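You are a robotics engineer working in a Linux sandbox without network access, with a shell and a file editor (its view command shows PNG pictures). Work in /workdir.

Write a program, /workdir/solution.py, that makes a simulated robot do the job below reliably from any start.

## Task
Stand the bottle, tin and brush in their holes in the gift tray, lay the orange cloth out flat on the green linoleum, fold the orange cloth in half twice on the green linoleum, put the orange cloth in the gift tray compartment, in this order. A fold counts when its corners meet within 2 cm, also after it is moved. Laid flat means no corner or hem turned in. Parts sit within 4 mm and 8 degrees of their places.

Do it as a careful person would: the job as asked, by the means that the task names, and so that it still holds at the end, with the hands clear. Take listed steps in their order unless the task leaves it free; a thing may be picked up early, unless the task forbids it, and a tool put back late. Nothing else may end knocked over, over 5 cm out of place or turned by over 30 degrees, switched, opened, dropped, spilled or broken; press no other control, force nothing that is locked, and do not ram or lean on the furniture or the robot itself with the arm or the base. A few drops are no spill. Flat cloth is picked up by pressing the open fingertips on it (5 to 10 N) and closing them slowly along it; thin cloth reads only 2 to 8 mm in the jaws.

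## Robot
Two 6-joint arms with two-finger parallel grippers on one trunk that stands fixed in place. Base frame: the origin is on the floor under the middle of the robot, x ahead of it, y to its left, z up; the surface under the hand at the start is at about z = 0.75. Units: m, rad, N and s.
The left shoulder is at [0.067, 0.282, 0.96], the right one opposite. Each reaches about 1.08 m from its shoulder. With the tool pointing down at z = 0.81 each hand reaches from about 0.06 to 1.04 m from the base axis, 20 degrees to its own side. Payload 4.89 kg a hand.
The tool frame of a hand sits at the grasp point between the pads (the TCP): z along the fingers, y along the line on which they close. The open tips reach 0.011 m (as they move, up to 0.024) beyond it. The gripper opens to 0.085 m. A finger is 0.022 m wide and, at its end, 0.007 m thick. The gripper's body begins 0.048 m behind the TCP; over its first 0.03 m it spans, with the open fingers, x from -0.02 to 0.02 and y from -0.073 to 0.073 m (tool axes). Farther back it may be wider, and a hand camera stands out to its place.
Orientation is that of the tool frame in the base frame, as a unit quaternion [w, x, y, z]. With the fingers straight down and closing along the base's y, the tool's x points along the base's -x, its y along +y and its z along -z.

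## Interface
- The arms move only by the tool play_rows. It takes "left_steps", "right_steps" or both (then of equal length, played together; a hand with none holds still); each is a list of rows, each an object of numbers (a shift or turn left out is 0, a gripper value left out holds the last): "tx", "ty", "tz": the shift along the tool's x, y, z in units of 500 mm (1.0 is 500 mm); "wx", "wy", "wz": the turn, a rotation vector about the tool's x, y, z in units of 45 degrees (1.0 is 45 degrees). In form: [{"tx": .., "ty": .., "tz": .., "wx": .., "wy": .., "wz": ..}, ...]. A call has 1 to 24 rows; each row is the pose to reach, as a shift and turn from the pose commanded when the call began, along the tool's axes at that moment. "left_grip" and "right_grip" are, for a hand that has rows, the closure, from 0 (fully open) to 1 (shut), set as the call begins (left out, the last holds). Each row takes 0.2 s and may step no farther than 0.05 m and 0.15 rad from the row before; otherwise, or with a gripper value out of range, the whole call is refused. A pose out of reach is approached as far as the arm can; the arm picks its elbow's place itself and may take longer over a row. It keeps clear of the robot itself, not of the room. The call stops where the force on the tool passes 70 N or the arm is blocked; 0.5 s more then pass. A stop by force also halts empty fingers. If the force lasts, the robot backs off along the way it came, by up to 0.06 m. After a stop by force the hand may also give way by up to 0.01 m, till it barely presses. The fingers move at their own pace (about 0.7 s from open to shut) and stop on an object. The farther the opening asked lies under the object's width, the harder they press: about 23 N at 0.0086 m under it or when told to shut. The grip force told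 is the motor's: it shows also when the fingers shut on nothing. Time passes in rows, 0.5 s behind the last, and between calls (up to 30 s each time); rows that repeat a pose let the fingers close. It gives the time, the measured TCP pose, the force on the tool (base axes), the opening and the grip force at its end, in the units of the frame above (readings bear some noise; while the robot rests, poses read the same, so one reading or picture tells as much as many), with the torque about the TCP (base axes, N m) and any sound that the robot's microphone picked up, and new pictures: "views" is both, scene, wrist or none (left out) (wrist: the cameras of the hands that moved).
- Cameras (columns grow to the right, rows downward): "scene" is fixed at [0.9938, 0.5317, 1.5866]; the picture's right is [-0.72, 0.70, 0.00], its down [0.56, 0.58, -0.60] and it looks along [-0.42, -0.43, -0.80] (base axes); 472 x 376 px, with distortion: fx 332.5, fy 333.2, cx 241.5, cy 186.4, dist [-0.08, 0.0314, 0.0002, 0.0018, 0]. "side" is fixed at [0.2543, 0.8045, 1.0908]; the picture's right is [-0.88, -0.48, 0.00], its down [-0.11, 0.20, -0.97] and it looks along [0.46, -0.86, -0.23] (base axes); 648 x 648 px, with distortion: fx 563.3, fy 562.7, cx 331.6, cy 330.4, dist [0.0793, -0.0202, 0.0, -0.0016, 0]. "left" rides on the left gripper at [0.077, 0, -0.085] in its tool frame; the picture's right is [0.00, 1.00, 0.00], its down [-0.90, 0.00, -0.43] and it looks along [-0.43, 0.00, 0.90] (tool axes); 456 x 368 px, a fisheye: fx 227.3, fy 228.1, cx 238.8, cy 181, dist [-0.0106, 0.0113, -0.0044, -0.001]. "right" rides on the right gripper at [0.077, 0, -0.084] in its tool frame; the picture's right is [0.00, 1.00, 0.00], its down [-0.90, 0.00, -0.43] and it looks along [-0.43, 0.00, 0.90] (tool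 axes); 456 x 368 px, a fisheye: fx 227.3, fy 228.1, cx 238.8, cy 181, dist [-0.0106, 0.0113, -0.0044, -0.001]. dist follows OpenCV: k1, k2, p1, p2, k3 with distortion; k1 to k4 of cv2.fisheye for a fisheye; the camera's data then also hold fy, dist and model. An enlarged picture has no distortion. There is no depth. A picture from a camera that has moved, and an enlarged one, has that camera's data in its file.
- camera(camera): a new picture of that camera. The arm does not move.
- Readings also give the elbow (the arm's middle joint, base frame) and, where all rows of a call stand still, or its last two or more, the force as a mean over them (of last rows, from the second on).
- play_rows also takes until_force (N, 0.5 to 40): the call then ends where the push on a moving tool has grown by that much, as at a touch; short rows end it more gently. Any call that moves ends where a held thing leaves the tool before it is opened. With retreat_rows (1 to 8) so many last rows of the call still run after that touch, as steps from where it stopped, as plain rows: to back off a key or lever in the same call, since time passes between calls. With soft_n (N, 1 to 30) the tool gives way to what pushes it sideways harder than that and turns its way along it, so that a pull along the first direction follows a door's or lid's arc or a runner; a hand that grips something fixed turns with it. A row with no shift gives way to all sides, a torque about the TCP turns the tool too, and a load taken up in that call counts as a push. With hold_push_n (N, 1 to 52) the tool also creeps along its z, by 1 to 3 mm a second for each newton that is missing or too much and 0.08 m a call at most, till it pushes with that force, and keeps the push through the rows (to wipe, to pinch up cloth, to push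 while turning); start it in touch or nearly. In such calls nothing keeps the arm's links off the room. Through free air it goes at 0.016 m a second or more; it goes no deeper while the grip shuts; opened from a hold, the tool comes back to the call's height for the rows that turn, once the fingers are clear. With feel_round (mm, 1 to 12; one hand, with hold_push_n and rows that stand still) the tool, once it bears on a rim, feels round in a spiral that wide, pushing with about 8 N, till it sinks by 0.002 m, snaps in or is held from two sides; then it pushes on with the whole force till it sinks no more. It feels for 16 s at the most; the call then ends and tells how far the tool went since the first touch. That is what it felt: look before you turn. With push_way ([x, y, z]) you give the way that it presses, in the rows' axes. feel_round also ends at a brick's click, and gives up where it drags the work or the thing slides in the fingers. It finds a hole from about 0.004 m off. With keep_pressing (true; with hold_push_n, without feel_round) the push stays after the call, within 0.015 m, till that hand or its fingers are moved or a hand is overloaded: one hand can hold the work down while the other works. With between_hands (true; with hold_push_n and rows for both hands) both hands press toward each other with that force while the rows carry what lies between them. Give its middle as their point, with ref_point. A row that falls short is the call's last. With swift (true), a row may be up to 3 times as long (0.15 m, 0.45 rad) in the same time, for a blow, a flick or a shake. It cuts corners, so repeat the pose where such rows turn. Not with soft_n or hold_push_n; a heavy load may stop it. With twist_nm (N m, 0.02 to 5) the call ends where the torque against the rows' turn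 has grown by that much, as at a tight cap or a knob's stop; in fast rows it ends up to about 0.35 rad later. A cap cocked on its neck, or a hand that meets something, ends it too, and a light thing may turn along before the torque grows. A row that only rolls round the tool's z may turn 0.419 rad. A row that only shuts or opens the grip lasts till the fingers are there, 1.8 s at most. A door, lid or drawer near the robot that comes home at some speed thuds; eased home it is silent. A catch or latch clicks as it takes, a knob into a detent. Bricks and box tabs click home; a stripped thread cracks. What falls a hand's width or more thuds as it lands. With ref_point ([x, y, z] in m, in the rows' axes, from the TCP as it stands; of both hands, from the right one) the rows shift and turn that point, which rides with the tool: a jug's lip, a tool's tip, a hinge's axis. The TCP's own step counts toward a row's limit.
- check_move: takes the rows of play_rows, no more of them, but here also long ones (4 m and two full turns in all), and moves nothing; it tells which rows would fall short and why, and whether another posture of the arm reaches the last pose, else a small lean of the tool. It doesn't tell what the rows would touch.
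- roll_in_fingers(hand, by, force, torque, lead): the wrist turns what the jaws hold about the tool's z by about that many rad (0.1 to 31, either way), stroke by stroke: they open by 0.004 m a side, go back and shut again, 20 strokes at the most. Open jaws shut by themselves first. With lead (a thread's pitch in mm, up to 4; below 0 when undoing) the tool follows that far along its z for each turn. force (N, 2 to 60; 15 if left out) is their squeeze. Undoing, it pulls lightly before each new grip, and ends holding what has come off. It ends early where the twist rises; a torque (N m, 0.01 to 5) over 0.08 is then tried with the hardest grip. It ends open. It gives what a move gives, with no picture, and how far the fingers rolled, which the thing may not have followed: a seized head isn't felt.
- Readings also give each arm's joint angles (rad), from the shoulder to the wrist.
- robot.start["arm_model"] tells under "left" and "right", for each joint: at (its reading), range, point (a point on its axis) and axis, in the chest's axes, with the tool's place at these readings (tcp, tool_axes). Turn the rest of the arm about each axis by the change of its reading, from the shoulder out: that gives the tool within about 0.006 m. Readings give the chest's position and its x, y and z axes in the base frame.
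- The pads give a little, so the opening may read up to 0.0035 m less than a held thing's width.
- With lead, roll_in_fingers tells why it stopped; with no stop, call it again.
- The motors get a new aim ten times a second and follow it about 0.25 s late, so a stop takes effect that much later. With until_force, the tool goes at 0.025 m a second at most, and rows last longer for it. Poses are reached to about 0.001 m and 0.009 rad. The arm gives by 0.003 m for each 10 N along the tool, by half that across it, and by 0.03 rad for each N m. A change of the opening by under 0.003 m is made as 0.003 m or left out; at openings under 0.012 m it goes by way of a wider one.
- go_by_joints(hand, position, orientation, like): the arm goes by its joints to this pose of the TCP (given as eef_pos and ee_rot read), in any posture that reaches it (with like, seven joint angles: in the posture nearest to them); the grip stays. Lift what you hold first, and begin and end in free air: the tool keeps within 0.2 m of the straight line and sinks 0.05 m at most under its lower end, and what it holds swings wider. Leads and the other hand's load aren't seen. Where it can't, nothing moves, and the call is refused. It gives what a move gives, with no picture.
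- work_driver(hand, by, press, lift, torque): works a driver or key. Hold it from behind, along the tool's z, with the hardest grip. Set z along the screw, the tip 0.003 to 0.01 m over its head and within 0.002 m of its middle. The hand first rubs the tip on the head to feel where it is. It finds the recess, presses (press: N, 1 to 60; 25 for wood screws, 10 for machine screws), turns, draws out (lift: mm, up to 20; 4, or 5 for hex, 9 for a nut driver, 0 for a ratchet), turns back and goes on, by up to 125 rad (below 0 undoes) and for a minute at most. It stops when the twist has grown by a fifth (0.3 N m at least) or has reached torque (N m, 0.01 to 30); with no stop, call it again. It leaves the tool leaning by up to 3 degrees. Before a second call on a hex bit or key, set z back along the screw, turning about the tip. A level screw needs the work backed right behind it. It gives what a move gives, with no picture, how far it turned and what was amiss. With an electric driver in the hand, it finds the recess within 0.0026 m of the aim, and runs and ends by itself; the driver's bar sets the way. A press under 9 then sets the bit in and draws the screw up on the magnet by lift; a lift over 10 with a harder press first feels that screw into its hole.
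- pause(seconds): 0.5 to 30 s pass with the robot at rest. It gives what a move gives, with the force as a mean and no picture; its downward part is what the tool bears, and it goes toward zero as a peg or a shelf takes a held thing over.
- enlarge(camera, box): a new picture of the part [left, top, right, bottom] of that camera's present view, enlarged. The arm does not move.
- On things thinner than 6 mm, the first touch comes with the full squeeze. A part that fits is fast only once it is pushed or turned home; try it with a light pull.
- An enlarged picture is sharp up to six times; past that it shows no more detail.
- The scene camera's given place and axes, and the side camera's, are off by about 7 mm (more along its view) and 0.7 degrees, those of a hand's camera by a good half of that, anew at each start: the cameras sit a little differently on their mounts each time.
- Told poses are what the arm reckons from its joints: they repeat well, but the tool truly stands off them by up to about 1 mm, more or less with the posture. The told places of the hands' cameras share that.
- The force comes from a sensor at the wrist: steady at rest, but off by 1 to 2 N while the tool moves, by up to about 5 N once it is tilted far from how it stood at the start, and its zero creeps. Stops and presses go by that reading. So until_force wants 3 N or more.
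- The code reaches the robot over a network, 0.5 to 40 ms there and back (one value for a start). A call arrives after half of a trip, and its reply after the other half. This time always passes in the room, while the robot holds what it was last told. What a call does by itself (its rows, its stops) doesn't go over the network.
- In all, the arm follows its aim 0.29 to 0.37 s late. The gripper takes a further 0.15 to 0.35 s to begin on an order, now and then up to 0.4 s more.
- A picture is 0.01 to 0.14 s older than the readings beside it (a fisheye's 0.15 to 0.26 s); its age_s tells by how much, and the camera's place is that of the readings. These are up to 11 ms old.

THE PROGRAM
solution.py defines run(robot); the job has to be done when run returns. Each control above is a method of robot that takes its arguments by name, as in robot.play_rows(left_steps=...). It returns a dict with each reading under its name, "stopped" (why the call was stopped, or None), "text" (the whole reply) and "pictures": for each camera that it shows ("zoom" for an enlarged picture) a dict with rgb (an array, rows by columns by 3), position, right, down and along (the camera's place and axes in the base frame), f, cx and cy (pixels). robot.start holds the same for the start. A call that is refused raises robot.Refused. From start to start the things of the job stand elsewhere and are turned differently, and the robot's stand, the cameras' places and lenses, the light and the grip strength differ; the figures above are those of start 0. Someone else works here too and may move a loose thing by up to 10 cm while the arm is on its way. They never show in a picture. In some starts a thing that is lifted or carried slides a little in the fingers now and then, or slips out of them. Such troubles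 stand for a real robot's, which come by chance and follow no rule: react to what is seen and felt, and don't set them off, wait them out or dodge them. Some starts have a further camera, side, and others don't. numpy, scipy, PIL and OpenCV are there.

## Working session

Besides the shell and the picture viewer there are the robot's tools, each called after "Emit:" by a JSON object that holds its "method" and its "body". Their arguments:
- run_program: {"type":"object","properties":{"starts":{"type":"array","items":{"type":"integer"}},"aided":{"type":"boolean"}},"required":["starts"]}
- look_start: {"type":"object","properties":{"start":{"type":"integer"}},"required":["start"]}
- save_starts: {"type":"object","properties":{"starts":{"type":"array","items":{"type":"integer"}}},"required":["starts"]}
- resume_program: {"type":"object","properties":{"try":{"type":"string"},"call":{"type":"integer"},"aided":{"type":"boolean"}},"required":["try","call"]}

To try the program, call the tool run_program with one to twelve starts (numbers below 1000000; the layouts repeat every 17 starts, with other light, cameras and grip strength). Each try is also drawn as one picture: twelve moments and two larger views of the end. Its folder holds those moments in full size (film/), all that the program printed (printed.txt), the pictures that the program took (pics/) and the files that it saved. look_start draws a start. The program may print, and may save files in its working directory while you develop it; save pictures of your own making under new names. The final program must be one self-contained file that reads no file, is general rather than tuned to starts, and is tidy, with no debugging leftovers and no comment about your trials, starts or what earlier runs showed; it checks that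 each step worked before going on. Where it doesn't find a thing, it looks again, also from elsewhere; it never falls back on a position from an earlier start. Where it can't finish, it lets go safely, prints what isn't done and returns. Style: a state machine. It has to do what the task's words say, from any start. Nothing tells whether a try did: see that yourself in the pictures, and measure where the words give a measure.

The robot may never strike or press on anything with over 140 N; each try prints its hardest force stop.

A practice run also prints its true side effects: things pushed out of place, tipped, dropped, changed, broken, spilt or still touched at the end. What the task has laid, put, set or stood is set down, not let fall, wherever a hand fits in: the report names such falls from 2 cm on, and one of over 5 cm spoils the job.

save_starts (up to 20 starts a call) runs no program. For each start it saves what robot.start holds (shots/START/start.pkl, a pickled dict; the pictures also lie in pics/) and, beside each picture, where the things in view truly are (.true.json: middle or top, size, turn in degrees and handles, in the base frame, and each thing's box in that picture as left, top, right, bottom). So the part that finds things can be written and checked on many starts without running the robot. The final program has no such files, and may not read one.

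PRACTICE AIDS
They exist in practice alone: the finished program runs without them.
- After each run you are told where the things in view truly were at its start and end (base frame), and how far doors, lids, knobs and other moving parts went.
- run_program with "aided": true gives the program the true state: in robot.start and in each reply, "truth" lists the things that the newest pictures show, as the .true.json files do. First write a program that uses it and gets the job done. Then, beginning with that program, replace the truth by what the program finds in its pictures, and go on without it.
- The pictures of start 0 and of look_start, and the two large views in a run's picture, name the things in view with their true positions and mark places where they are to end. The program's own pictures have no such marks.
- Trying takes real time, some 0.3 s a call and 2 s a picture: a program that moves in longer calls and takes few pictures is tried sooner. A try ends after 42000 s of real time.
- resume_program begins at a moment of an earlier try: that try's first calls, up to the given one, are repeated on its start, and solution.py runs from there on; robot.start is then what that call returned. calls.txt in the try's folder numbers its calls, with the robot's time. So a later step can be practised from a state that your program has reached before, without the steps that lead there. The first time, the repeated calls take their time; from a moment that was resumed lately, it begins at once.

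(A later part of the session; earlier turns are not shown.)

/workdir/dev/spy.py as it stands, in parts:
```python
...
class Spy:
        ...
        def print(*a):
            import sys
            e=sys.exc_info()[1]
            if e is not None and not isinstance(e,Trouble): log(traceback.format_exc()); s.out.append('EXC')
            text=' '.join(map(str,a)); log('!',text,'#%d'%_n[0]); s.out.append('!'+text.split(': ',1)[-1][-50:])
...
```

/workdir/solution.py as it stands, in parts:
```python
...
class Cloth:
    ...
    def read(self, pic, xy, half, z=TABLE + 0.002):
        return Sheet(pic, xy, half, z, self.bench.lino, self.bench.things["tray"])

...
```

View /workdir/dev/m.png

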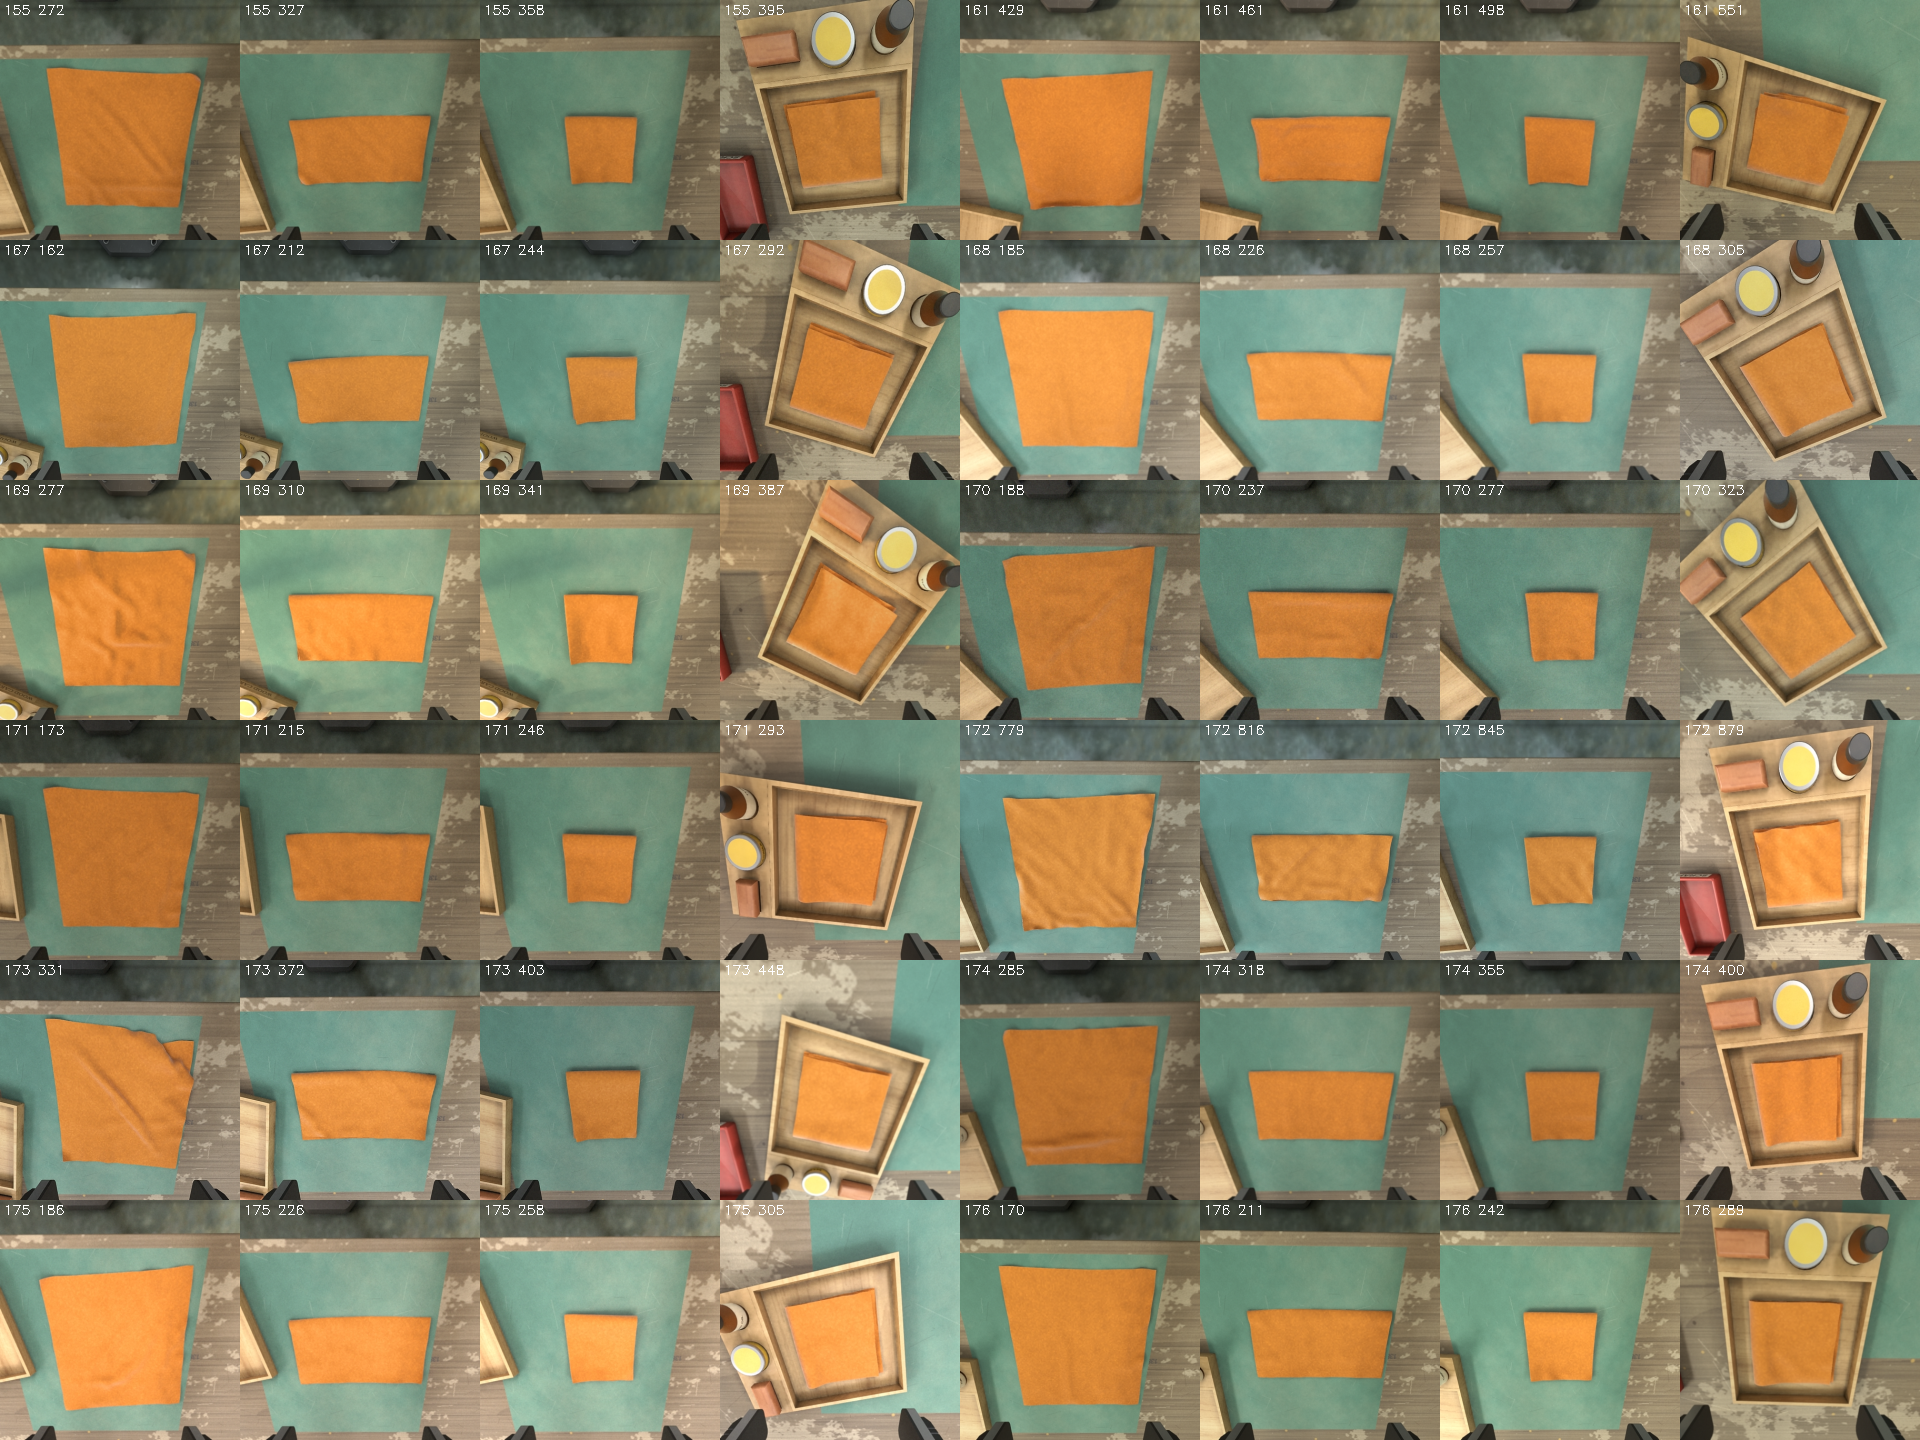

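View /workdir/dev/m1.png

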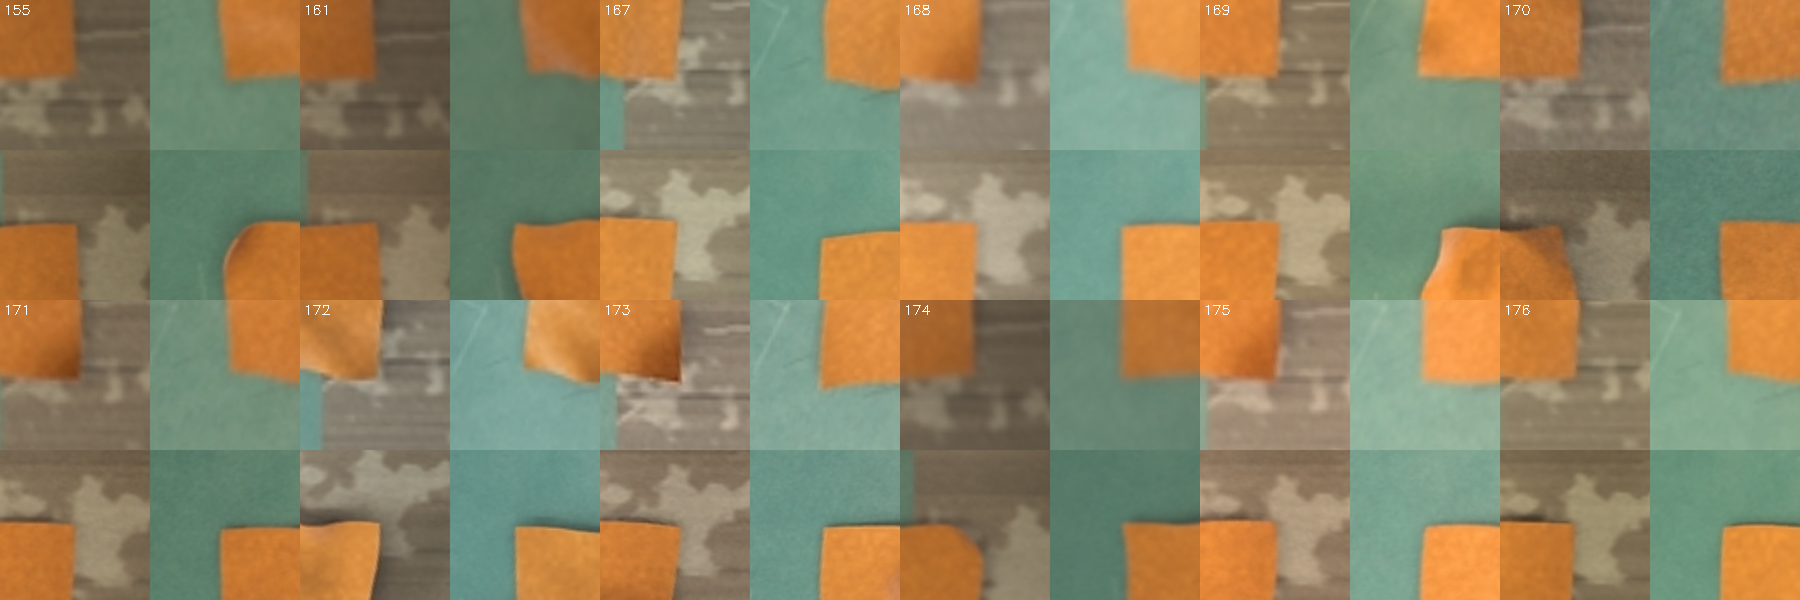

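```bash
cd /workdir && md5sum solution.py dev/v62/solution.py 2>&1; python3 -c "import ast;ast.parse(open('solution.py').read());print('parses')"; wc -l solution.py; grep -nE "open\(|pickle|truth|imwrite|np\.save|np\.load" solution.py | head
```

```text
4781952a5f70b198c0219bac7ad6ad51  solution.py
4781952a5f70b198c0219bac7ad6ad51  dev/v62/solution.py
parses
2252 solution.py
1364:    def is_open(self):
1372:        return self.is_open() and whole and straight and not self.hidden.any()
1657:        if sheet.is_open():
1668:        elif not sheet.is_open():
1669:            self._open(sheet)
1703:    def _open(self, sheet):
```

```bash
cd /workdir && ls; ls -d tries/* 2>/dev/null | tail -15; ls dev | head -80
```

```text
__pycache__
dev
pics
runs
shots
solution.py
start0
b1.py
base.py
bench.py
c1.py
calib.py
cl.sh
cloth.py
clothvis.py
col.py
core.py
devutil.py
devutil2.py
dry.py
e1.py
e2.py
e3.py
e35.py
e36.py
e37.py
e38.py
e39.py
e4.py
e40.py
e5.py
ed1.py
expbase.py
fake.py
falls.pkl
fe.py
fix007.pkl
fold.py
fold_old.py
foldrows.pkl
folds.pkl
hooks.py
job.py
kin.py
lab.sh
lay.py
lib.py
ls.py
m.png
m1.png
m2.png
mk.sh
mont.py
old
p1.py
parts.py
pick.py
r1.py
r2.py
r3.py
r4.py
r5.py
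r6.py
r7.py
r8.py
r8s.py
rbase.py
rp.py
s61.txt
s62.txt
see.py
spread.py
spy.py
sv.py
t1.py
t10.py
t11.py
t12.py
t13.py
t14.py
t15.py
t16.py
t2.py
t3.py
t30.py
t31.py
t32.py
```

```bash
cd /workdir && sed -n 1290,1380p solution.py; sed -n 1625,1830p solution.py
```

```text
                     + self.shading / 0.08 + max(0, 0.05 - self.run) / 0.02)


class Sheet:
    """The cloth as a picture shows it: its outline in steps of a millimetre, with the cloth on its left, and the
    quadrangle nearest to that, with its sides, what is cut off its corners and how far the outline bulges from it."""

    def __init__(self, pic, centre, half, z, lino, tray):
        self.plan = plan = Plan(pic, centre, half, z)
        self.mask = cloth_mask(plan, pic, lino, tray)
        self.area = float(self.mask.sum()) * plan.cell ** 2
        if not self.area:
            raise NotSeen("the cloth is not in the picture")
        self.bright = plan.redraw(tints(pic["rgb"], 1.5)[..., 2])
        border = max(cv2.findContours(self.mask.astype(np.uint8), cv2.RETR_EXTERNAL, cv2.CHAIN_APPROX_NONE)[0], key=len)
        line = ndimage.gaussian_filter1d(plan.place(border[:, 0]), 1.0, axis=0, mode="wrap")
        if np.sum(line[:, 0] * np.roll(line[:, 1], -1) - line[:, 1] * np.roll(line[:, 0], -1)) < 0:
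            line = line[::-1]
        line = np.vstack([line, line[:1]])
        run = np.r_[0, np.cumsum(np.linalg.norm(np.diff(line, axis=0), axis=1))]
        self.line = np.stack([np.interp(np.arange(0, run[-1], 0.001), run, line[:, k]) for k in (0, 1)], -1)
        self.middle = plan.xy[self.mask].mean(0)
        self.hidden = plan.sample(ndimage.minimum_filter(plan.seen, 9, mode="constant"), self.line) < 0.5
        ahead, behind = np.roll(self.line, -12, 0) - self.line, self.line - np.roll(self.line, 12, 0)
        turn = np.arctan2(behind[:, 0] * ahead[:, 1] - behind[:, 1] * ahead[:, 0], np.sum(ahead * behind, 1))
        sharp = (turn > 0.6) & (turn == ndimage.maximum_filter1d(turn, 21, mode="wrap")) & ~self.hidden
        self.corners = [Corner(self, int(i)) for i in np.flatnonzero(sharp)]
        self.quad = self._quad()
        sides = np.roll(self.quad, -1, 0) - self.quad
        self.sides = np.linalg.norm(sides, axis=1)
        self.skew = wrap(heading(sides[0] - sides[2] - across(sides[1] - sides[3])), np.pi / 2)
        self.bluntness = np.array([self._tip_width(xy) for xy in self.quad])
        self.cuts = np.maximum([np.linalg.norm(self.line - xy, axis=1).min() for xy in self.quad], 0.4 * self.bluntness)
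        depths = [(self.line - xy) @ across(unit(side)) for xy, side in zip(self.quad, sides)]
        self.bulge = np.abs(np.min(depths, 0)).max()

    def stretch(self, index, first, last):
        """A piece of the outline, counted from index."""
        return self.line[(index + np.arange(first, last, np.sign(last - first))) % len(self.line)]

    def straight_run(self, index, sense):
        """For how many millimetres from index on the outline stays near a straight chord."""
        best = 8
        for count in range(12, min(300, len(self.line) // 2), 4):
            part = self.stretch(index, 3 * sense, count * sense)
            if np.abs((part - part[0]) @ across(unit(part[-1] - part[0]))).max() > 0.002 + count * 2.7e-5:
                break
            best = count
        return best

    def _quad(self):
        """Where the sides of a four-sided outline would meet, against the clock from the near right corner."""
        box = cv2.boxPoints(cv2.minAreaRect(self.line.astype(np.float32) * 1000)) / 1000
        box = box[np.argsort([heading(p - box.mean(0)) for p in box])]
        corners = []
        for k, point in enumerate(box):
            ways, offsets = [unit(box[(k + sense) % 4] - point) for sense in (1, -1)], []
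            for u, v in (ways, ways[::-1]):
                along, deep = (self.line - point) @ u, (self.line - point) @ v
                near = deep[(0.018 < along) & (along < 0.07) & (deep < 0.04)]
                offsets.append(v * (np.median(near) if len(near) else 0.04))
            corners.append(point + sum(offsets))
        return np.array(corners)

    def _tip_width(self, corner):
        """How wide the cloth is just short of its tip at a corner; a tip that is curled under looks blunt."""
        out = unit(corner - self.quad.mean(0))
        near = self.line[np.argsort(np.linalg.norm(self.line - corner, axis=1))[:80]]
        return np.ptp(near[near @ out > max(near @ out) - 0.003] @ across(out))

    def is_spread(self):
        """Whether the cloth lies mostly open, in four sides."""
        return self.area > 0.6 * CLOTH ** 2 and self.sides.min() > 0.6 * CLOTH and self.sides.max() < CLOTH + 0.02

    def is_open(self):
        """Whether the cloth lies as a square, though a corner or hem may be turned in."""
        return self.area > 0.84 * CLOTH ** 2 and self.sides.min() > CLOTH - 0.04 and self.sides.max() < CLOTH + 0.012

    def is_flat(self, play):
        """Whether no corner or hem is turned in; the play allows for creases, which shorten the cloth a little."""
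        whole = self.area > (0.945 - 4 * play) * CLOTH ** 2 and self.sides.min() > CLOTH - 0.011 - play
        straight = max(self.cuts.max(), self.bulge) < 0.0065 + play / 2
        return self.is_open() and whole and straight and not self.hidden.any()

    def is_folded(self, length, width, play=0.0):
        """Whether the outline is that of a rectangle whose layers cover one another."""
        sides = np.sort(self.sides)
        fits = lambda two, size: size - 0.018 - play < two[0] and two[1] < size + 0.009 + play
        whole = self.area > 0.86 * (length - play) * (width - play)
        return whole and fits(sides[:2], width) and fits(sides[2:], length)

        self.bench.lift_off(held, 0.1)


# ---------------------------------------------------------------- laying the cloth out

DIAGONALS = ((3, 1), (2, 0))
BENT_UP, CURLED_UNDER = -1, 3  # How ill such a corner suits the outside of the folded cloth.


class Spreader:
    """Opens the cloth by hanging it from two places on its edge. Each pinch leaves a crease, so a cloth that lies
    mostly open is mended by sliding and stroking."""

    def __init__(self, cloth):
        self.cloth, self.bench, self.arms = cloth, cloth.bench, cloth.arms
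        self.spent, self.areas = [], []
        self.tried = Counter()
        self.relaid = 0
        self.curls = np.zeros(4)
        self.cramped = None

    def _flat(self, sheet):
        """Whether the cloth is flat; what stretching does not draw out is put down to creases."""
        stretched = all(self.tried[ends] for ends in DIAGONALS)
        return sheet.is_flat(0.005 * stretched + 0.005 * self.tried["all"] + 0.002 * min(self.relaid, 2))

    def lies_flat(self, sheet):
        return self._flat(sheet) and outside(sheet.quad, (LINO, LINO), self.bench.lino).max() < -0.002

    def improve(self, sheet):
        """Makes one move that brings the cloth nearer to lying flat on the linoleum."""
        cloth, off, cramped, self.cramped = self.cloth, self.cloth.place - sheet.middle, self.cramped, None
        if sheet.is_open():
            self.areas = []
        if self._flat(sheet):
            cloth.haul(sheet.middle, cloth.place, -sheet.skew)
        elif norm(off - (0, 0.02)) > 0.09:
            cloth.shove(sheet, off - (0, 0.03))
            self.spent = []
        elif cramped is not None:
            cloth.shove(sheet, 0.045 * unit(cloth.place - cramped))
        elif sheet.is_spread() and self._mend(sheet):
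            return
        elif not sheet.is_open():
            self._open(sheet)
        else:
            self.relaid += 1
            quad, lost = sheet.quad, 1.4 * np.maximum(0, sheet.cuts - 0.008)
            self._lay_by_hem(*[quad[k] + unit(quad[3 - k] - quad[k]) * lost[k] for k in (2, 1)])

    def _mend(self, sheet):
        """Applies the remedy that suits the faults best; False if none is left and the cloth is still not flat."""
        quad, cuts, tried = sheet.quad, sheet.cuts, self.tried
        fault = lambda i, j: max(DIAGONAL - norm(quad[i] - quad[j]) - 0.016, cuts[i] - 0.008, cuts[j] - 0.008)
        due = [ends for ends in DIAGONALS if tried[ends] < (2 + tried["corner"] if fault(*ends) > 0 else 1)]
        worst = int(np.argmax(cuts))
        if not tried["comb"] and max(CLOTH - sheet.sides[[0, 2]].min(), cuts[[0, 3]].max()) > 0.022:
            tried["comb"] += 1
            self._comb(quad)
        elif due and (norm(self.cloth.place - quad.mean(0)) > 0.04 or abs(sheet.skew) > 0.35) and tried["haul"] < 3:
            tried["haul"] += 1
            self.cloth.haul(quad.mean(0), self.cloth.place, -sheet.skew)
        elif due:
            ends = max(due, key=lambda ends: fault(*ends) - tried[ends])
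            tried[ends] += 1
            self._stretch(quad[list(ends)], cuts[list(ends)])
        elif cuts[worst] > 0.008 and sheet.area > 0.75 * CLOTH ** 2 and tried["corner"] < 2:
            tried["corner"] += 1
            self.curls[worst] = CURLED_UNDER
            if worst in (1, 2):
                self.turn(sheet, 1 if worst == 2 else -1)
                quad = self.cloth.look().quad
            self._comb(quad)
        else:
            tried["all"] = 1
            return self._flat(sheet)
        return True

    def _open(self, sheet):
        """Takes a crumpled cloth by the two likeliest ends of a hem."""
        self.areas.append(sheet.area)
        fresh = lambda hold: all(norm(hold.xy - xy) > 0.035 for xy in self.spent)
        hems = [hem for hem in sheet.hems() if any(map(fresh, hem))]
        pair = hems[0] if hems else self._rough_pair(sheet)
        stalled = len(self.areas) > 3 and max(self.areas[-3:]) < max(self.areas[:-3]) + 0.03 * CLOTH ** 2
        if stalled or not pair:
            self.areas = []
            return self._draw_out(min(sheet.holds(), key=lambda hold: hold.flaw + 3 * (not fresh(hold))))
        if hems:
            self._lay_by_hem(pair[0].xy, pair[1].xy, pair)
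        else:
            self._lay_roughly(*pair)

    def _misses(self, hold):
        return sum(norm(hold.xy - xy) < 0.03 for xy in self.spent)

    def _rough_pair(self, sheet):
        """Two holds across the far side of a heap, with room for both hands."""
        holds, pairs = sheet.holds(), []
        doubt = lambda hold: 0.5 * hold.flaw - 20 * hold.xy[0] + 1.5 * self._misses(hold)
        for left in holds:
            for right in holds:
                span = left.xy - right.xy
                skew = abs(wrap(heading(span) - np.pi / 2))
                if 0.15 < norm(span) < CLOTH + 0.015 and skew < 0.9:
                    pairs.append((doubt(left) + doubt(right) + 3 * skew, len(pairs), left, right))
        return min(pairs)[2:] if pairs else None

    def _nip(self, holds, depth, margin, liked=0.0):
        """Nips the cloth, deeper where that came to nothing before."""
        misses = max(map(self._misses, holds.values()))
        try:
            self.cloth.nip(holds, depth + 0.006 * min(misses, 2), margin, liked)
        except NoRoom as trouble:
            self.cramped = trouble.xy
            raise
        self.spent += [holds[h].xy for h in self.cloth.empty_hands() if h in holds]
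        self.cloth.check_hold()

    def _draw_out(self, hold):
        """Hangs the cloth from one place and lays it down at full length."""
        hand = max(HANDS, key=lambda h: self.arms.spare_reach(h, at(hold.xy, TABLE + 0.05), tool()) + 0.05 * SIDE[h])
        self._nip({hand: hold}, 0.036, 0.014)
        tips, top = self.arms.tips(hand), at(self.cloth.place - (0.02, 0.05 * SIDE[hand]), TABLE + 0.38)
        self.cloth.carry({hand: (tips + (top - tips) * (0.2, 0.2, 0.5), self.arms.rot(hand))},
                         {hand: (top, leaned(tool(), (0.6, -SIDE[hand]), 0.6))}, step=0.045, rest=2)
        self.cloth.let_go()
        self.spent = [self.arms.tips(hand)[:2]]

    def _lay_roughly(self, left, right):
        """Takes two holds one after the other, the first hand leaning out of the second one's way."""
        self._nip(dict(left=left), 0.036, 0.014)
        aside = leaned(self.arms.rot("left"), right.xy - left.xy, 0.7)
        self.cloth.carry(dict(left=(self.arms.tips("left") + UP * 0.006, aside)))
        self._nip(dict(right=right), 0.036, 0.016)
        self._drape({h: leaned(tool(), (0, -SIDE[h]), 0.5) for h in HANDS}, 0.12, self.cloth.place[1] + 0.025)

    def _lay_by_hem(self, left, right, corners=None):
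        """Takes the hem between two corners by its ends, square to it."""
        holds = {}
        for hand, xy, other, corner in zip(HANDS, (left, right), (right, left), corners or (None, None)):
            along = max(corner.hems, key=lambda u: u @ (other - xy)) if corner else unit(other - xy)
            inward = across(along) * np.sign(across(along) @ (corner.inward if corner else self.cloth.seen_at - xy))
            holds[hand] = Hold(xy + along * 0.013, inward, 0)
        self._nip(holds, 0.03, 0.009, -np.pi / 2)
        turn = wrap(np.pi / 2 - heading(left - right))
        rots = {h: tool(np.pi / 2 * np.sign(yaw_of(self.arms.rot(h)) + turn)) for h in HANDS}
        self._drape(rots, 0.05, self.cloth.place[1])

    def _drape(self, rots, slack, y):
        """Hangs the cloth from both hands, draws its top taut and lays it down toward the robot."""
        arms, cloth, length = self.arms, self.cloth, CLOTH - 0.025
        rots = {h: leaned(rot, AHEAD, 0.75) for h, rot in rots.items()}
        abreast = lambda x, z, span: {h: (np.array([x, y + SIDE[h] * span / 2, z]), rots[h]) for h in HANDS}
        far, near, top = cloth.place[0] + CLOTH / 2 + 0.035, cloth.place[0] - CLOTH / 2 + 0.025, TABLE + length + 0.025
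        span = norm((arms.tips("left") - arms.tips("right"))[:2]) - 0.01
        while any(arms.spare_reach(h, *by_tips(*leg)) < 0.006
                  for width in (span, CLOTH) for h, leg in abreast(far, top, width).items()):
            far -= 0.005
        hang = abreast(far, top, span)
        rise = {h: (arms.tips(h) + (hang[h][0] - arms.tips(h)) * (0.1, 0.1, 0.3), arms.rot(h)) for h in HANDS}
        cloth.carry(rise, hang, rest=2)
        arms.go(dict(left=(arms.pos("left") + (0, slack, 0), None)), step=0.0035, until_force=3)
        cloth.check_hold()
        span, far = norm(arms.tips("left") - arms.tips("right")) - 0.005, far - 0.01
        slope = [(far + (near - far) * t - 0.025 * np.sin(np.pi * t), TABLE + length + (0.015 - length) * t)
                 for t in np.linspace(0, 1, 14)]
        cloth.carry(*[abreast(x, z, span) for x, z in slope], step=0.045)
        self.spent = [arms.tips(h)[:2] + (-0.02, 0.015 * SIDE[h]) for h in HANDS]
        cloth.release(dict.fromkeys(HANDS, -0.037 * AHEAD))
        cloth.seen_at, self.tried, self.curls = cloth.place, Counter(), np.array([BENT_UP, 0, 0, BENT_UP])

    def turn_due(self, sheet):
        """The quarter turns to make before folding. The far corners end up outermost, the left one on top: there one
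        that the fingers have bent up points into the folds, while one that is curled under would stand off."""
        self.curls[1:3] = np.where(sheet.bluntness[1:3] > 0.0135, CURLED_UNDER, self.curls[1:3])
        return min((0, 1, -1, 2), key=lambda quarters: np.roll(self.curls, quarters) @ (0, 1, 2, 0))

    def turn(self, sheet, quarters):
        """Turns the cloth by quarter turns, a little to the left of its place, where its corners have room."""
        start = sheet.quad.mean(0)
        for _ in range(abs(quarters)):
            self.cloth.haul(start, self.cloth.place + (0.03, 0.05), (quarters * np.pi / 2 - sheet.skew) / abs(quarters))
            start = self.cloth.seen_at
            self.curls = np.roll(self.curls, np.sign(quarters))

    def _comb(self, quad):
        """Slides the near side out over the table's edge, where what is turned in falls open, and draws it back."""
        middle, inward = quad.mean(0), across(unit(quad[2] - quad[1]))
        near, far = min((quad[[0, 3]] - middle) @ inward), (middle - quad[1]) @ inward
        brink = np.array([self.bench.edge + max(0.025, near - 0.075), self.cloth.place[1]])
        self.cloth.glide(middle, self.cloth.place + AHEAD * (CLOTH / 2 - far), -heading(-inward), via=brink)
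        self.cloth.seen_at = self.cloth.place

    def _stretch(self, ends, cuts):
        """Draws the cloth out between two opposite corners, one under each hand, stroking a turned-in one open."""
        arms, corners, rots = self.arms, dict(zip(HANDS, ends)), {}
        pull, inward = np.clip((DIAGONAL - norm(ends[0] - ends[1])) / 2 + 0.003, 0.006, 0.045), unit(ends[1] - ends[0])
        spot = lambda hand, depth, z: at(corners[hand] + SIDE[hand] * inward * depth, TABLE + z)
        for hand in HANDS:
            choices = [tool(wrap(heading(inward) - np.pi / 2, np.pi), pitch) for pitch in (0, 0.1, 0.2, 0.3, 0.4)]
            farthest = spot(hand, 0.012 - pull, 0.06)
            rots[hand] = max(choices, key=lambda rot: min(0.008, arms.spare_reach(hand, *by_tips(farthest, rot))))

        def tips(hands, depth, z, **step):
            return dict({h: by_tips(spot(h, depth, z + 0.011 * abs(rots[h][2, 0])), rots[h]) for h in hands}, **step)
```

```bash
cd /workdir && ls runs | tail -4; d=$(ls -d runs/* | tail -1); ls $d; cat dev/s62.txt | head -60; for s in 173 174 169 155; do echo "=== $s"; f=$(ls -d runs/*062*/*$s* runs/*062*$s* 2>/dev/null | head -1); echo $f; ls $f; cat $f/printed.txt | head -70; done
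```

```text
062_start173
062_start174
062_start175
062_start176
calls.txt
film
film.png
pics
printed.txt
solution.py
155:[[0.8, -0.315, 0.756], [0.804, -0.307, 0.768], [0.8, -0.308, 0.763], [0.803, -0.312, 0.758]]
161:[[0.816, -0.169, 0.777], [0.822, -0.171, 0.756], [0.818, -0.173, 0.779], [0.819, -0.171, 0.777]]
167:[[0.739, -0.404, 0.76], [0.742, -0.4, 0.758], [0.737, -0.403, 0.756], [0.745, -0.406, 0.767]]
168:[[0.815, -0.121, 0.759], [0.812, -0.122, 0.757], [0.813, -0.125, 0.756], [0.816, -0.125, 0.761]]
169:[[0.804, -0.343, 0.763], [0.808, -0.347, 0.766], [0.801, -0.349, 0.758], [0.807, -0.347, 0.762]]
170:[[0.744, -0.045, 0.758], [0.742, -0.045, 0.756], [0.745, -0.047, 0.765], [0.745, -0.045, 0.759]]
171:[[0.713, -0.047, 0.758], [0.706, -0.05, 0.757], [0.704, -0.054, 0.757], [0.711, -0.051, 0.76]]
172:[[0.807, -0.304, 0.776], [0.807, -0.31, 0.76], [0.804, -0.307, 0.76], [0.806, -0.307, 0.77]]
173:[[0.722, -0.197, 0.759], [0.721, -0.19, 0.758], [0.718, -0.197, 0.758], [0.724, -0.197, 0.761]]
174:[[0.828, -0.134, 0.758], [0.834, -0.134, 0.76], [0.83, -0.139, 0.765], [0.827, -0.13, 0.756]]
175:[[0.707, 0.02, 0.759], [0.707, 0.017, 0.758], [0.704, 0.02, 0.756], [0.709, 0.013, 0.761]]
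176:[[0.84, -0.058, 0.759], [0.841, -0.057, 0.757], [0.839, -0.059, 0.756], [0.84, -0.062, 0.765]]
=== 173
runs/062_start173
calls.txt
film
film.png
pics
printed.txt
solution.py
=== 174
runs/062_start174
calls.txt
film
film.png
pics
printed.txt
solution.py
Trouble with standing the parts in their holes: the tin has been moved.
=== 169
runs/062_start169
calls.txt
film
film.png
pics
printed.txt
solution.py
Trouble with standing the parts in their holes: a move was stopped: stopped in row 5 (right hand): the held thing left the tool; the commanded pose is now the measured one.
Trouble with laying the cloth out flat: a move was stopped: stopped in row 5 (left hand): the held thing left the tool; the commanded pose is now the measured one.
=== 155
runs/062_start155
calls.txt
film
film.png
pics
printed.txt
solution.py
Trouble with laying the cloth out flat: there is no room to pinch the cloth.
```

```bash
cd /workdir && ls -t dev/*.py dev/*.sh | head -14; sed -n 2040,2252p solution.py
```

```text
dev/t71.py
dev/t70.py
dev/job.py
dev/lay.py
dev/clothvis.py
dev/t69.py
dev/t67.py
dev/t68.py
dev/fold.py
dev/t66.py
dev/t65.py
dev/xs5.py
dev/t64.py
dev/xs4.py
                           for point in (*path, path[-1] + at(-depth * inward, 0.016)))
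                ways.append((min(room, 0.012) + 0.002 * inward[0] - 0.01 * dip, len(ways), room, inward, rot, path))
        return max(ways)[2:]

    def lay_in(self, depth):
        """Hangs the folded cloth from its corner, held at this depth, and lays it down in the compartment."""
        arms, self.open_way = self.arms, None
        whole = arms.opening("right") > FOUR_LAYERS
        _, inward, rot, path = self.way_in(self.bench.things, depth)
        start, level = arms.tips("right"), facing(AHEAD, 0.88, 1)
        legs = ((start + UP * 0.02, arms.rot("right")), (start + (0.05, 0, 0.11), level),
                (at(start + (0.12, 0, 0), path[0][2]), level), (path[0], rot))
        self.cloth.carry(*[dict(right=leg) for leg in legs], step=0.03, rest=3)
        if whole and arms.opening("right") < THREE_LAYERS:
            raise Trouble("a layer of the cloth has slipped from the fingers")
        self.cloth.carry(*[dict(right=(point, rot)) for point in path[1:]], step=0.025)
        self.cloth.release(dict(right=-(depth + 0.005) * inward), 0.016)
        self.cloth.seen_at = self.bench.things["tray"].world(COMPARTMENT[0])


# ---------------------------------------------------------------- the job

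class State(Enum):
    """The steps of the job: what each has to bring about, and how often it may be entered."""
    SURVEY = ("finding the things", 3)
    SET_UPRIGHT = ("standing a fallen part up", 12)
    STAND_PARTS = ("standing the parts in their holes", 30)
    MAKE_ROOM = ("clearing the linoleum", 8)
    LAY_FLAT = ("laying the cloth out flat", 70)
    FOLD_ONCE = ("the first fold", 14)
    FOLD_TWICE = ("the second fold", 6)
    STOW = ("putting the cloth in the compartment", 5)
    TIDY_UP = ("putting the tray back and checking it", 8)
    DONE = ("done", 0)


class Job:
    """Each state's method does a step, checks it and gives the next state; after trouble the hands let go and the
    state is entered again."""

    def __init__(self, robot):
        self.robot, self.bench = robot, Bench(robot)
        self.tray, self.cloth = Tray(self.bench), Cloth(self.bench)
        self.spreader, self.folder = Spreader(self.cloth), Folder(self.cloth)
        self.sheet, self.stowed = None, False

    def run(self):
        state, visits = State.SURVEY, Counter()
        while state is not State.DONE and visits[state] < state.value[1]:
            visits[state] += 1
            try:
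                state = getattr(self, state.name.lower())()
            except Exception as trouble:
                print(f"Trouble with {state.value[0]}: {trouble}.")
                self.let_go()
        self.withdraw()
        if state is not State.DONE:
            steps = list(State)
            print("Not done: " + ", ".join(step.value[0] for step in steps[steps.index(state):-1]) + ".")

    def let_go(self):
        self.sheet = None
        for action in (self.tray.let_go, self.cloth.let_go, self.raise_hands):
            try:
                action()
            except Exception as trouble:
                print(f"Trouble with letting go: {trouble}.")

    def raise_hands(self):
        arms = self.bench.arms
        for hand in HANDS:
            if arms.pos(hand)[2] < TABLE + 0.12 and not self.tray.grasp:
                arms.grip([hand], min(arms.opening(hand) + 0.016, FULL_OPENING))
                if arms.pos(hand)[2] < TABLE + 0.03 and arms.rot(hand)[2, 2] > -0.5:
                    arms.go({hand: (arms.pos(hand) - at(unit(arms.rot(hand)[:2, 2]), 0) * 0.05, None)})
                self.bench.lift_off([hand], TABLE + 0.14 - arms.pos(hand)[2])
            if arms.spare_reach(hand, arms.pos(hand), arms.rot(hand)) < 0.01:
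                arms.go({hand: (arms.pos(hand) + at(arms.homeward(hand, arms.pos(hand)) * 0.05, 0.01), None)})

    def withdraw(self):
        try:
            if self.bench.lino is not None:
                self.bench.travel(**{h: self.bench.parked(h) for h in HANDS})
        except (Trouble, self.robot.Refused) as trouble:
            print(f"Trouble with withdrawing: {trouble}.")

    def view_cloth(self):
        """The newest view of the cloth, if untouched since; else a new one, with all of it on the table."""
        sheet, self.sheet = self.sheet or self.cloth.look(), None
        if sheet.line[:, 0].min() < self.bench.edge + 0.002:
            self.cloth.shove(sheet, AHEAD * 0.06)
            sheet = self.cloth.look()
        return sheet

    def survey(self):
        self.bench.find_lino()
        self.bench.survey()
        self.bench.find_edge()
        return State.STAND_PARTS

    def set_upright(self):
        name = self.tray.next_part()
        if self.tray.measure_free(name).fall:
            self.tray.turn_over(name)
        return State.STAND_PARTS

    def stand_parts(self):
        tray, name = self.tray, self.tray.next_part()
        if name is None:
            return State.TIDY_UP if self.stowed else State.MAKE_ROOM
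        tray.find(name)
        short = lambda pose: tray.lack_of_reach(pose, [middle for middle, _ in HOLES.values()])
        if short(self.bench.things["tray"]) > 0.008 and tray.free_shift(short).any():
            tray.slide(tray.free_shift(short))
            tray.find(name)
        pose = tray.measure_free(name)
        if pose.fall:
            return State.SET_UPRIGHT
        if pose.base > TRAY_FLOOR:
            tray.take_out(name)
            return State.STAND_PARTS
        tray.take(name)
        tray.set_in()
        if not tray.stands(name):
            raise Trouble(f"the {name} does not stand in its hole")
        return State.STAND_PARTS

    def make_room(self):
        tray, needed = self.tray, self.folder.needed_room()

        def fault(pose):
            return max(0, -clearance(needed, tray.solids(pose))) + 0.3 * tray.lack_of_reach(pose, [COMPARTMENT[0]])

        tray.find()
        for _ in range(2):
            shift = tray.free_shift(fault)
            if fault(self.bench.things["tray"]) > 0.005 and norm(shift) > 0.015:
                tray.slide(shift)
        return State.LAY_FLAT

    def lay_flat(self):
        sheet = self.view_cloth()
        if self.spreader.lies_flat(sheet):
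            self.sheet = sheet
            self.spreader.tried.clear()
            return State.FOLD_ONCE
        self.spreader.improve(sheet)
        return State.LAY_FLAT

    def fold_once(self):
        sheet = self.view_cloth()
        if not sheet.is_flat(0.014):
            return State.LAY_FLAT
        quarters = self.spreader.turn_due(sheet)
        if quarters:
            self.spreader.turn(sheet, quarters)
            return State.FOLD_ONCE
        self.folder.fold(sheet, 0)
        self.sheet = self.cloth.look()
        return State.FOLD_TWICE

    def fold_twice(self):
        sheet = self.view_cloth()
        if not sheet.is_folded(CLOTH, CLOTH / 2):
            self.sheet = sheet
            return State.LAY_FLAT
        self.folder.fold(sheet, 3 if sheet.sides[0] < sheet.sides[1] else 0)
        self.sheet = self.cloth.look()
        return State.STOW

    def stow(self):
        sheet, things = self.view_cloth(), self.bench.things
        folded = sheet.is_folded(CLOTH / 2, CLOTH / 2)
        if folded and self.cloth.on_tray(sheet):
            return State.TIDY_UP
        if not folded or self.folder.open_way is None:
            return State.MAKE_ROOM
        things["stack"] = self.folder.corner_to_edge(sheet)
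        try:
            self.bring_back(lambda pose: max(0, 0.006 - self.folder.way_in(dict(things, **self.tray.solids(pose)))[0]))
        finally:
            stack = things.pop("stack")
        self.folder.lay_in(self.folder.scoop_corner(stack.xy[1]))
        return State.TIDY_UP

    def bring_back(self, fault):
        """Slides the tray back to where it stood, or as near to that as its pose there has no fault."""
        tray = self.tray
        tray.find()
        for _ in range(2):
            home = self.bench.things["tray"].xy - tray.shifted
            shift = tray.free_shift(lambda pose: 0.3 * norm(pose.xy - home) + fault(pose))
            if norm(shift) > 0.025:
                tray.slide(shift)

    def tidy_up(self):
        things, middle, size = self.bench.things, *COMPARTMENT
        self.bring_back(lambda pose: 0)
        try:
            sheet = self.cloth.view("right", things["tray"].world(middle), 0.15, TRAY_FLOOR + 0.008)
        except NotSeen:
            return State.STOW
        self.stowed = sheet.is_folded(CLOTH / 2, CLOTH / 2, 0.015) and self.cloth.on_tray(sheet)
        if not self.stowed:
            return State.STOW
        if outside(things["tray"].local(sheet.line), size, middle).max() > -0.002:
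            self.cloth.glide(sheet.middle, things["tray"].world(middle), opening=0.05, level=TRAY_FLOOR)
            return State.TIDY_UP
        return State.DONE if all(self.tray.stands(name) for name in PARTS) else State.STAND_PARTS


def run(robot):
    Job(robot).run()
```

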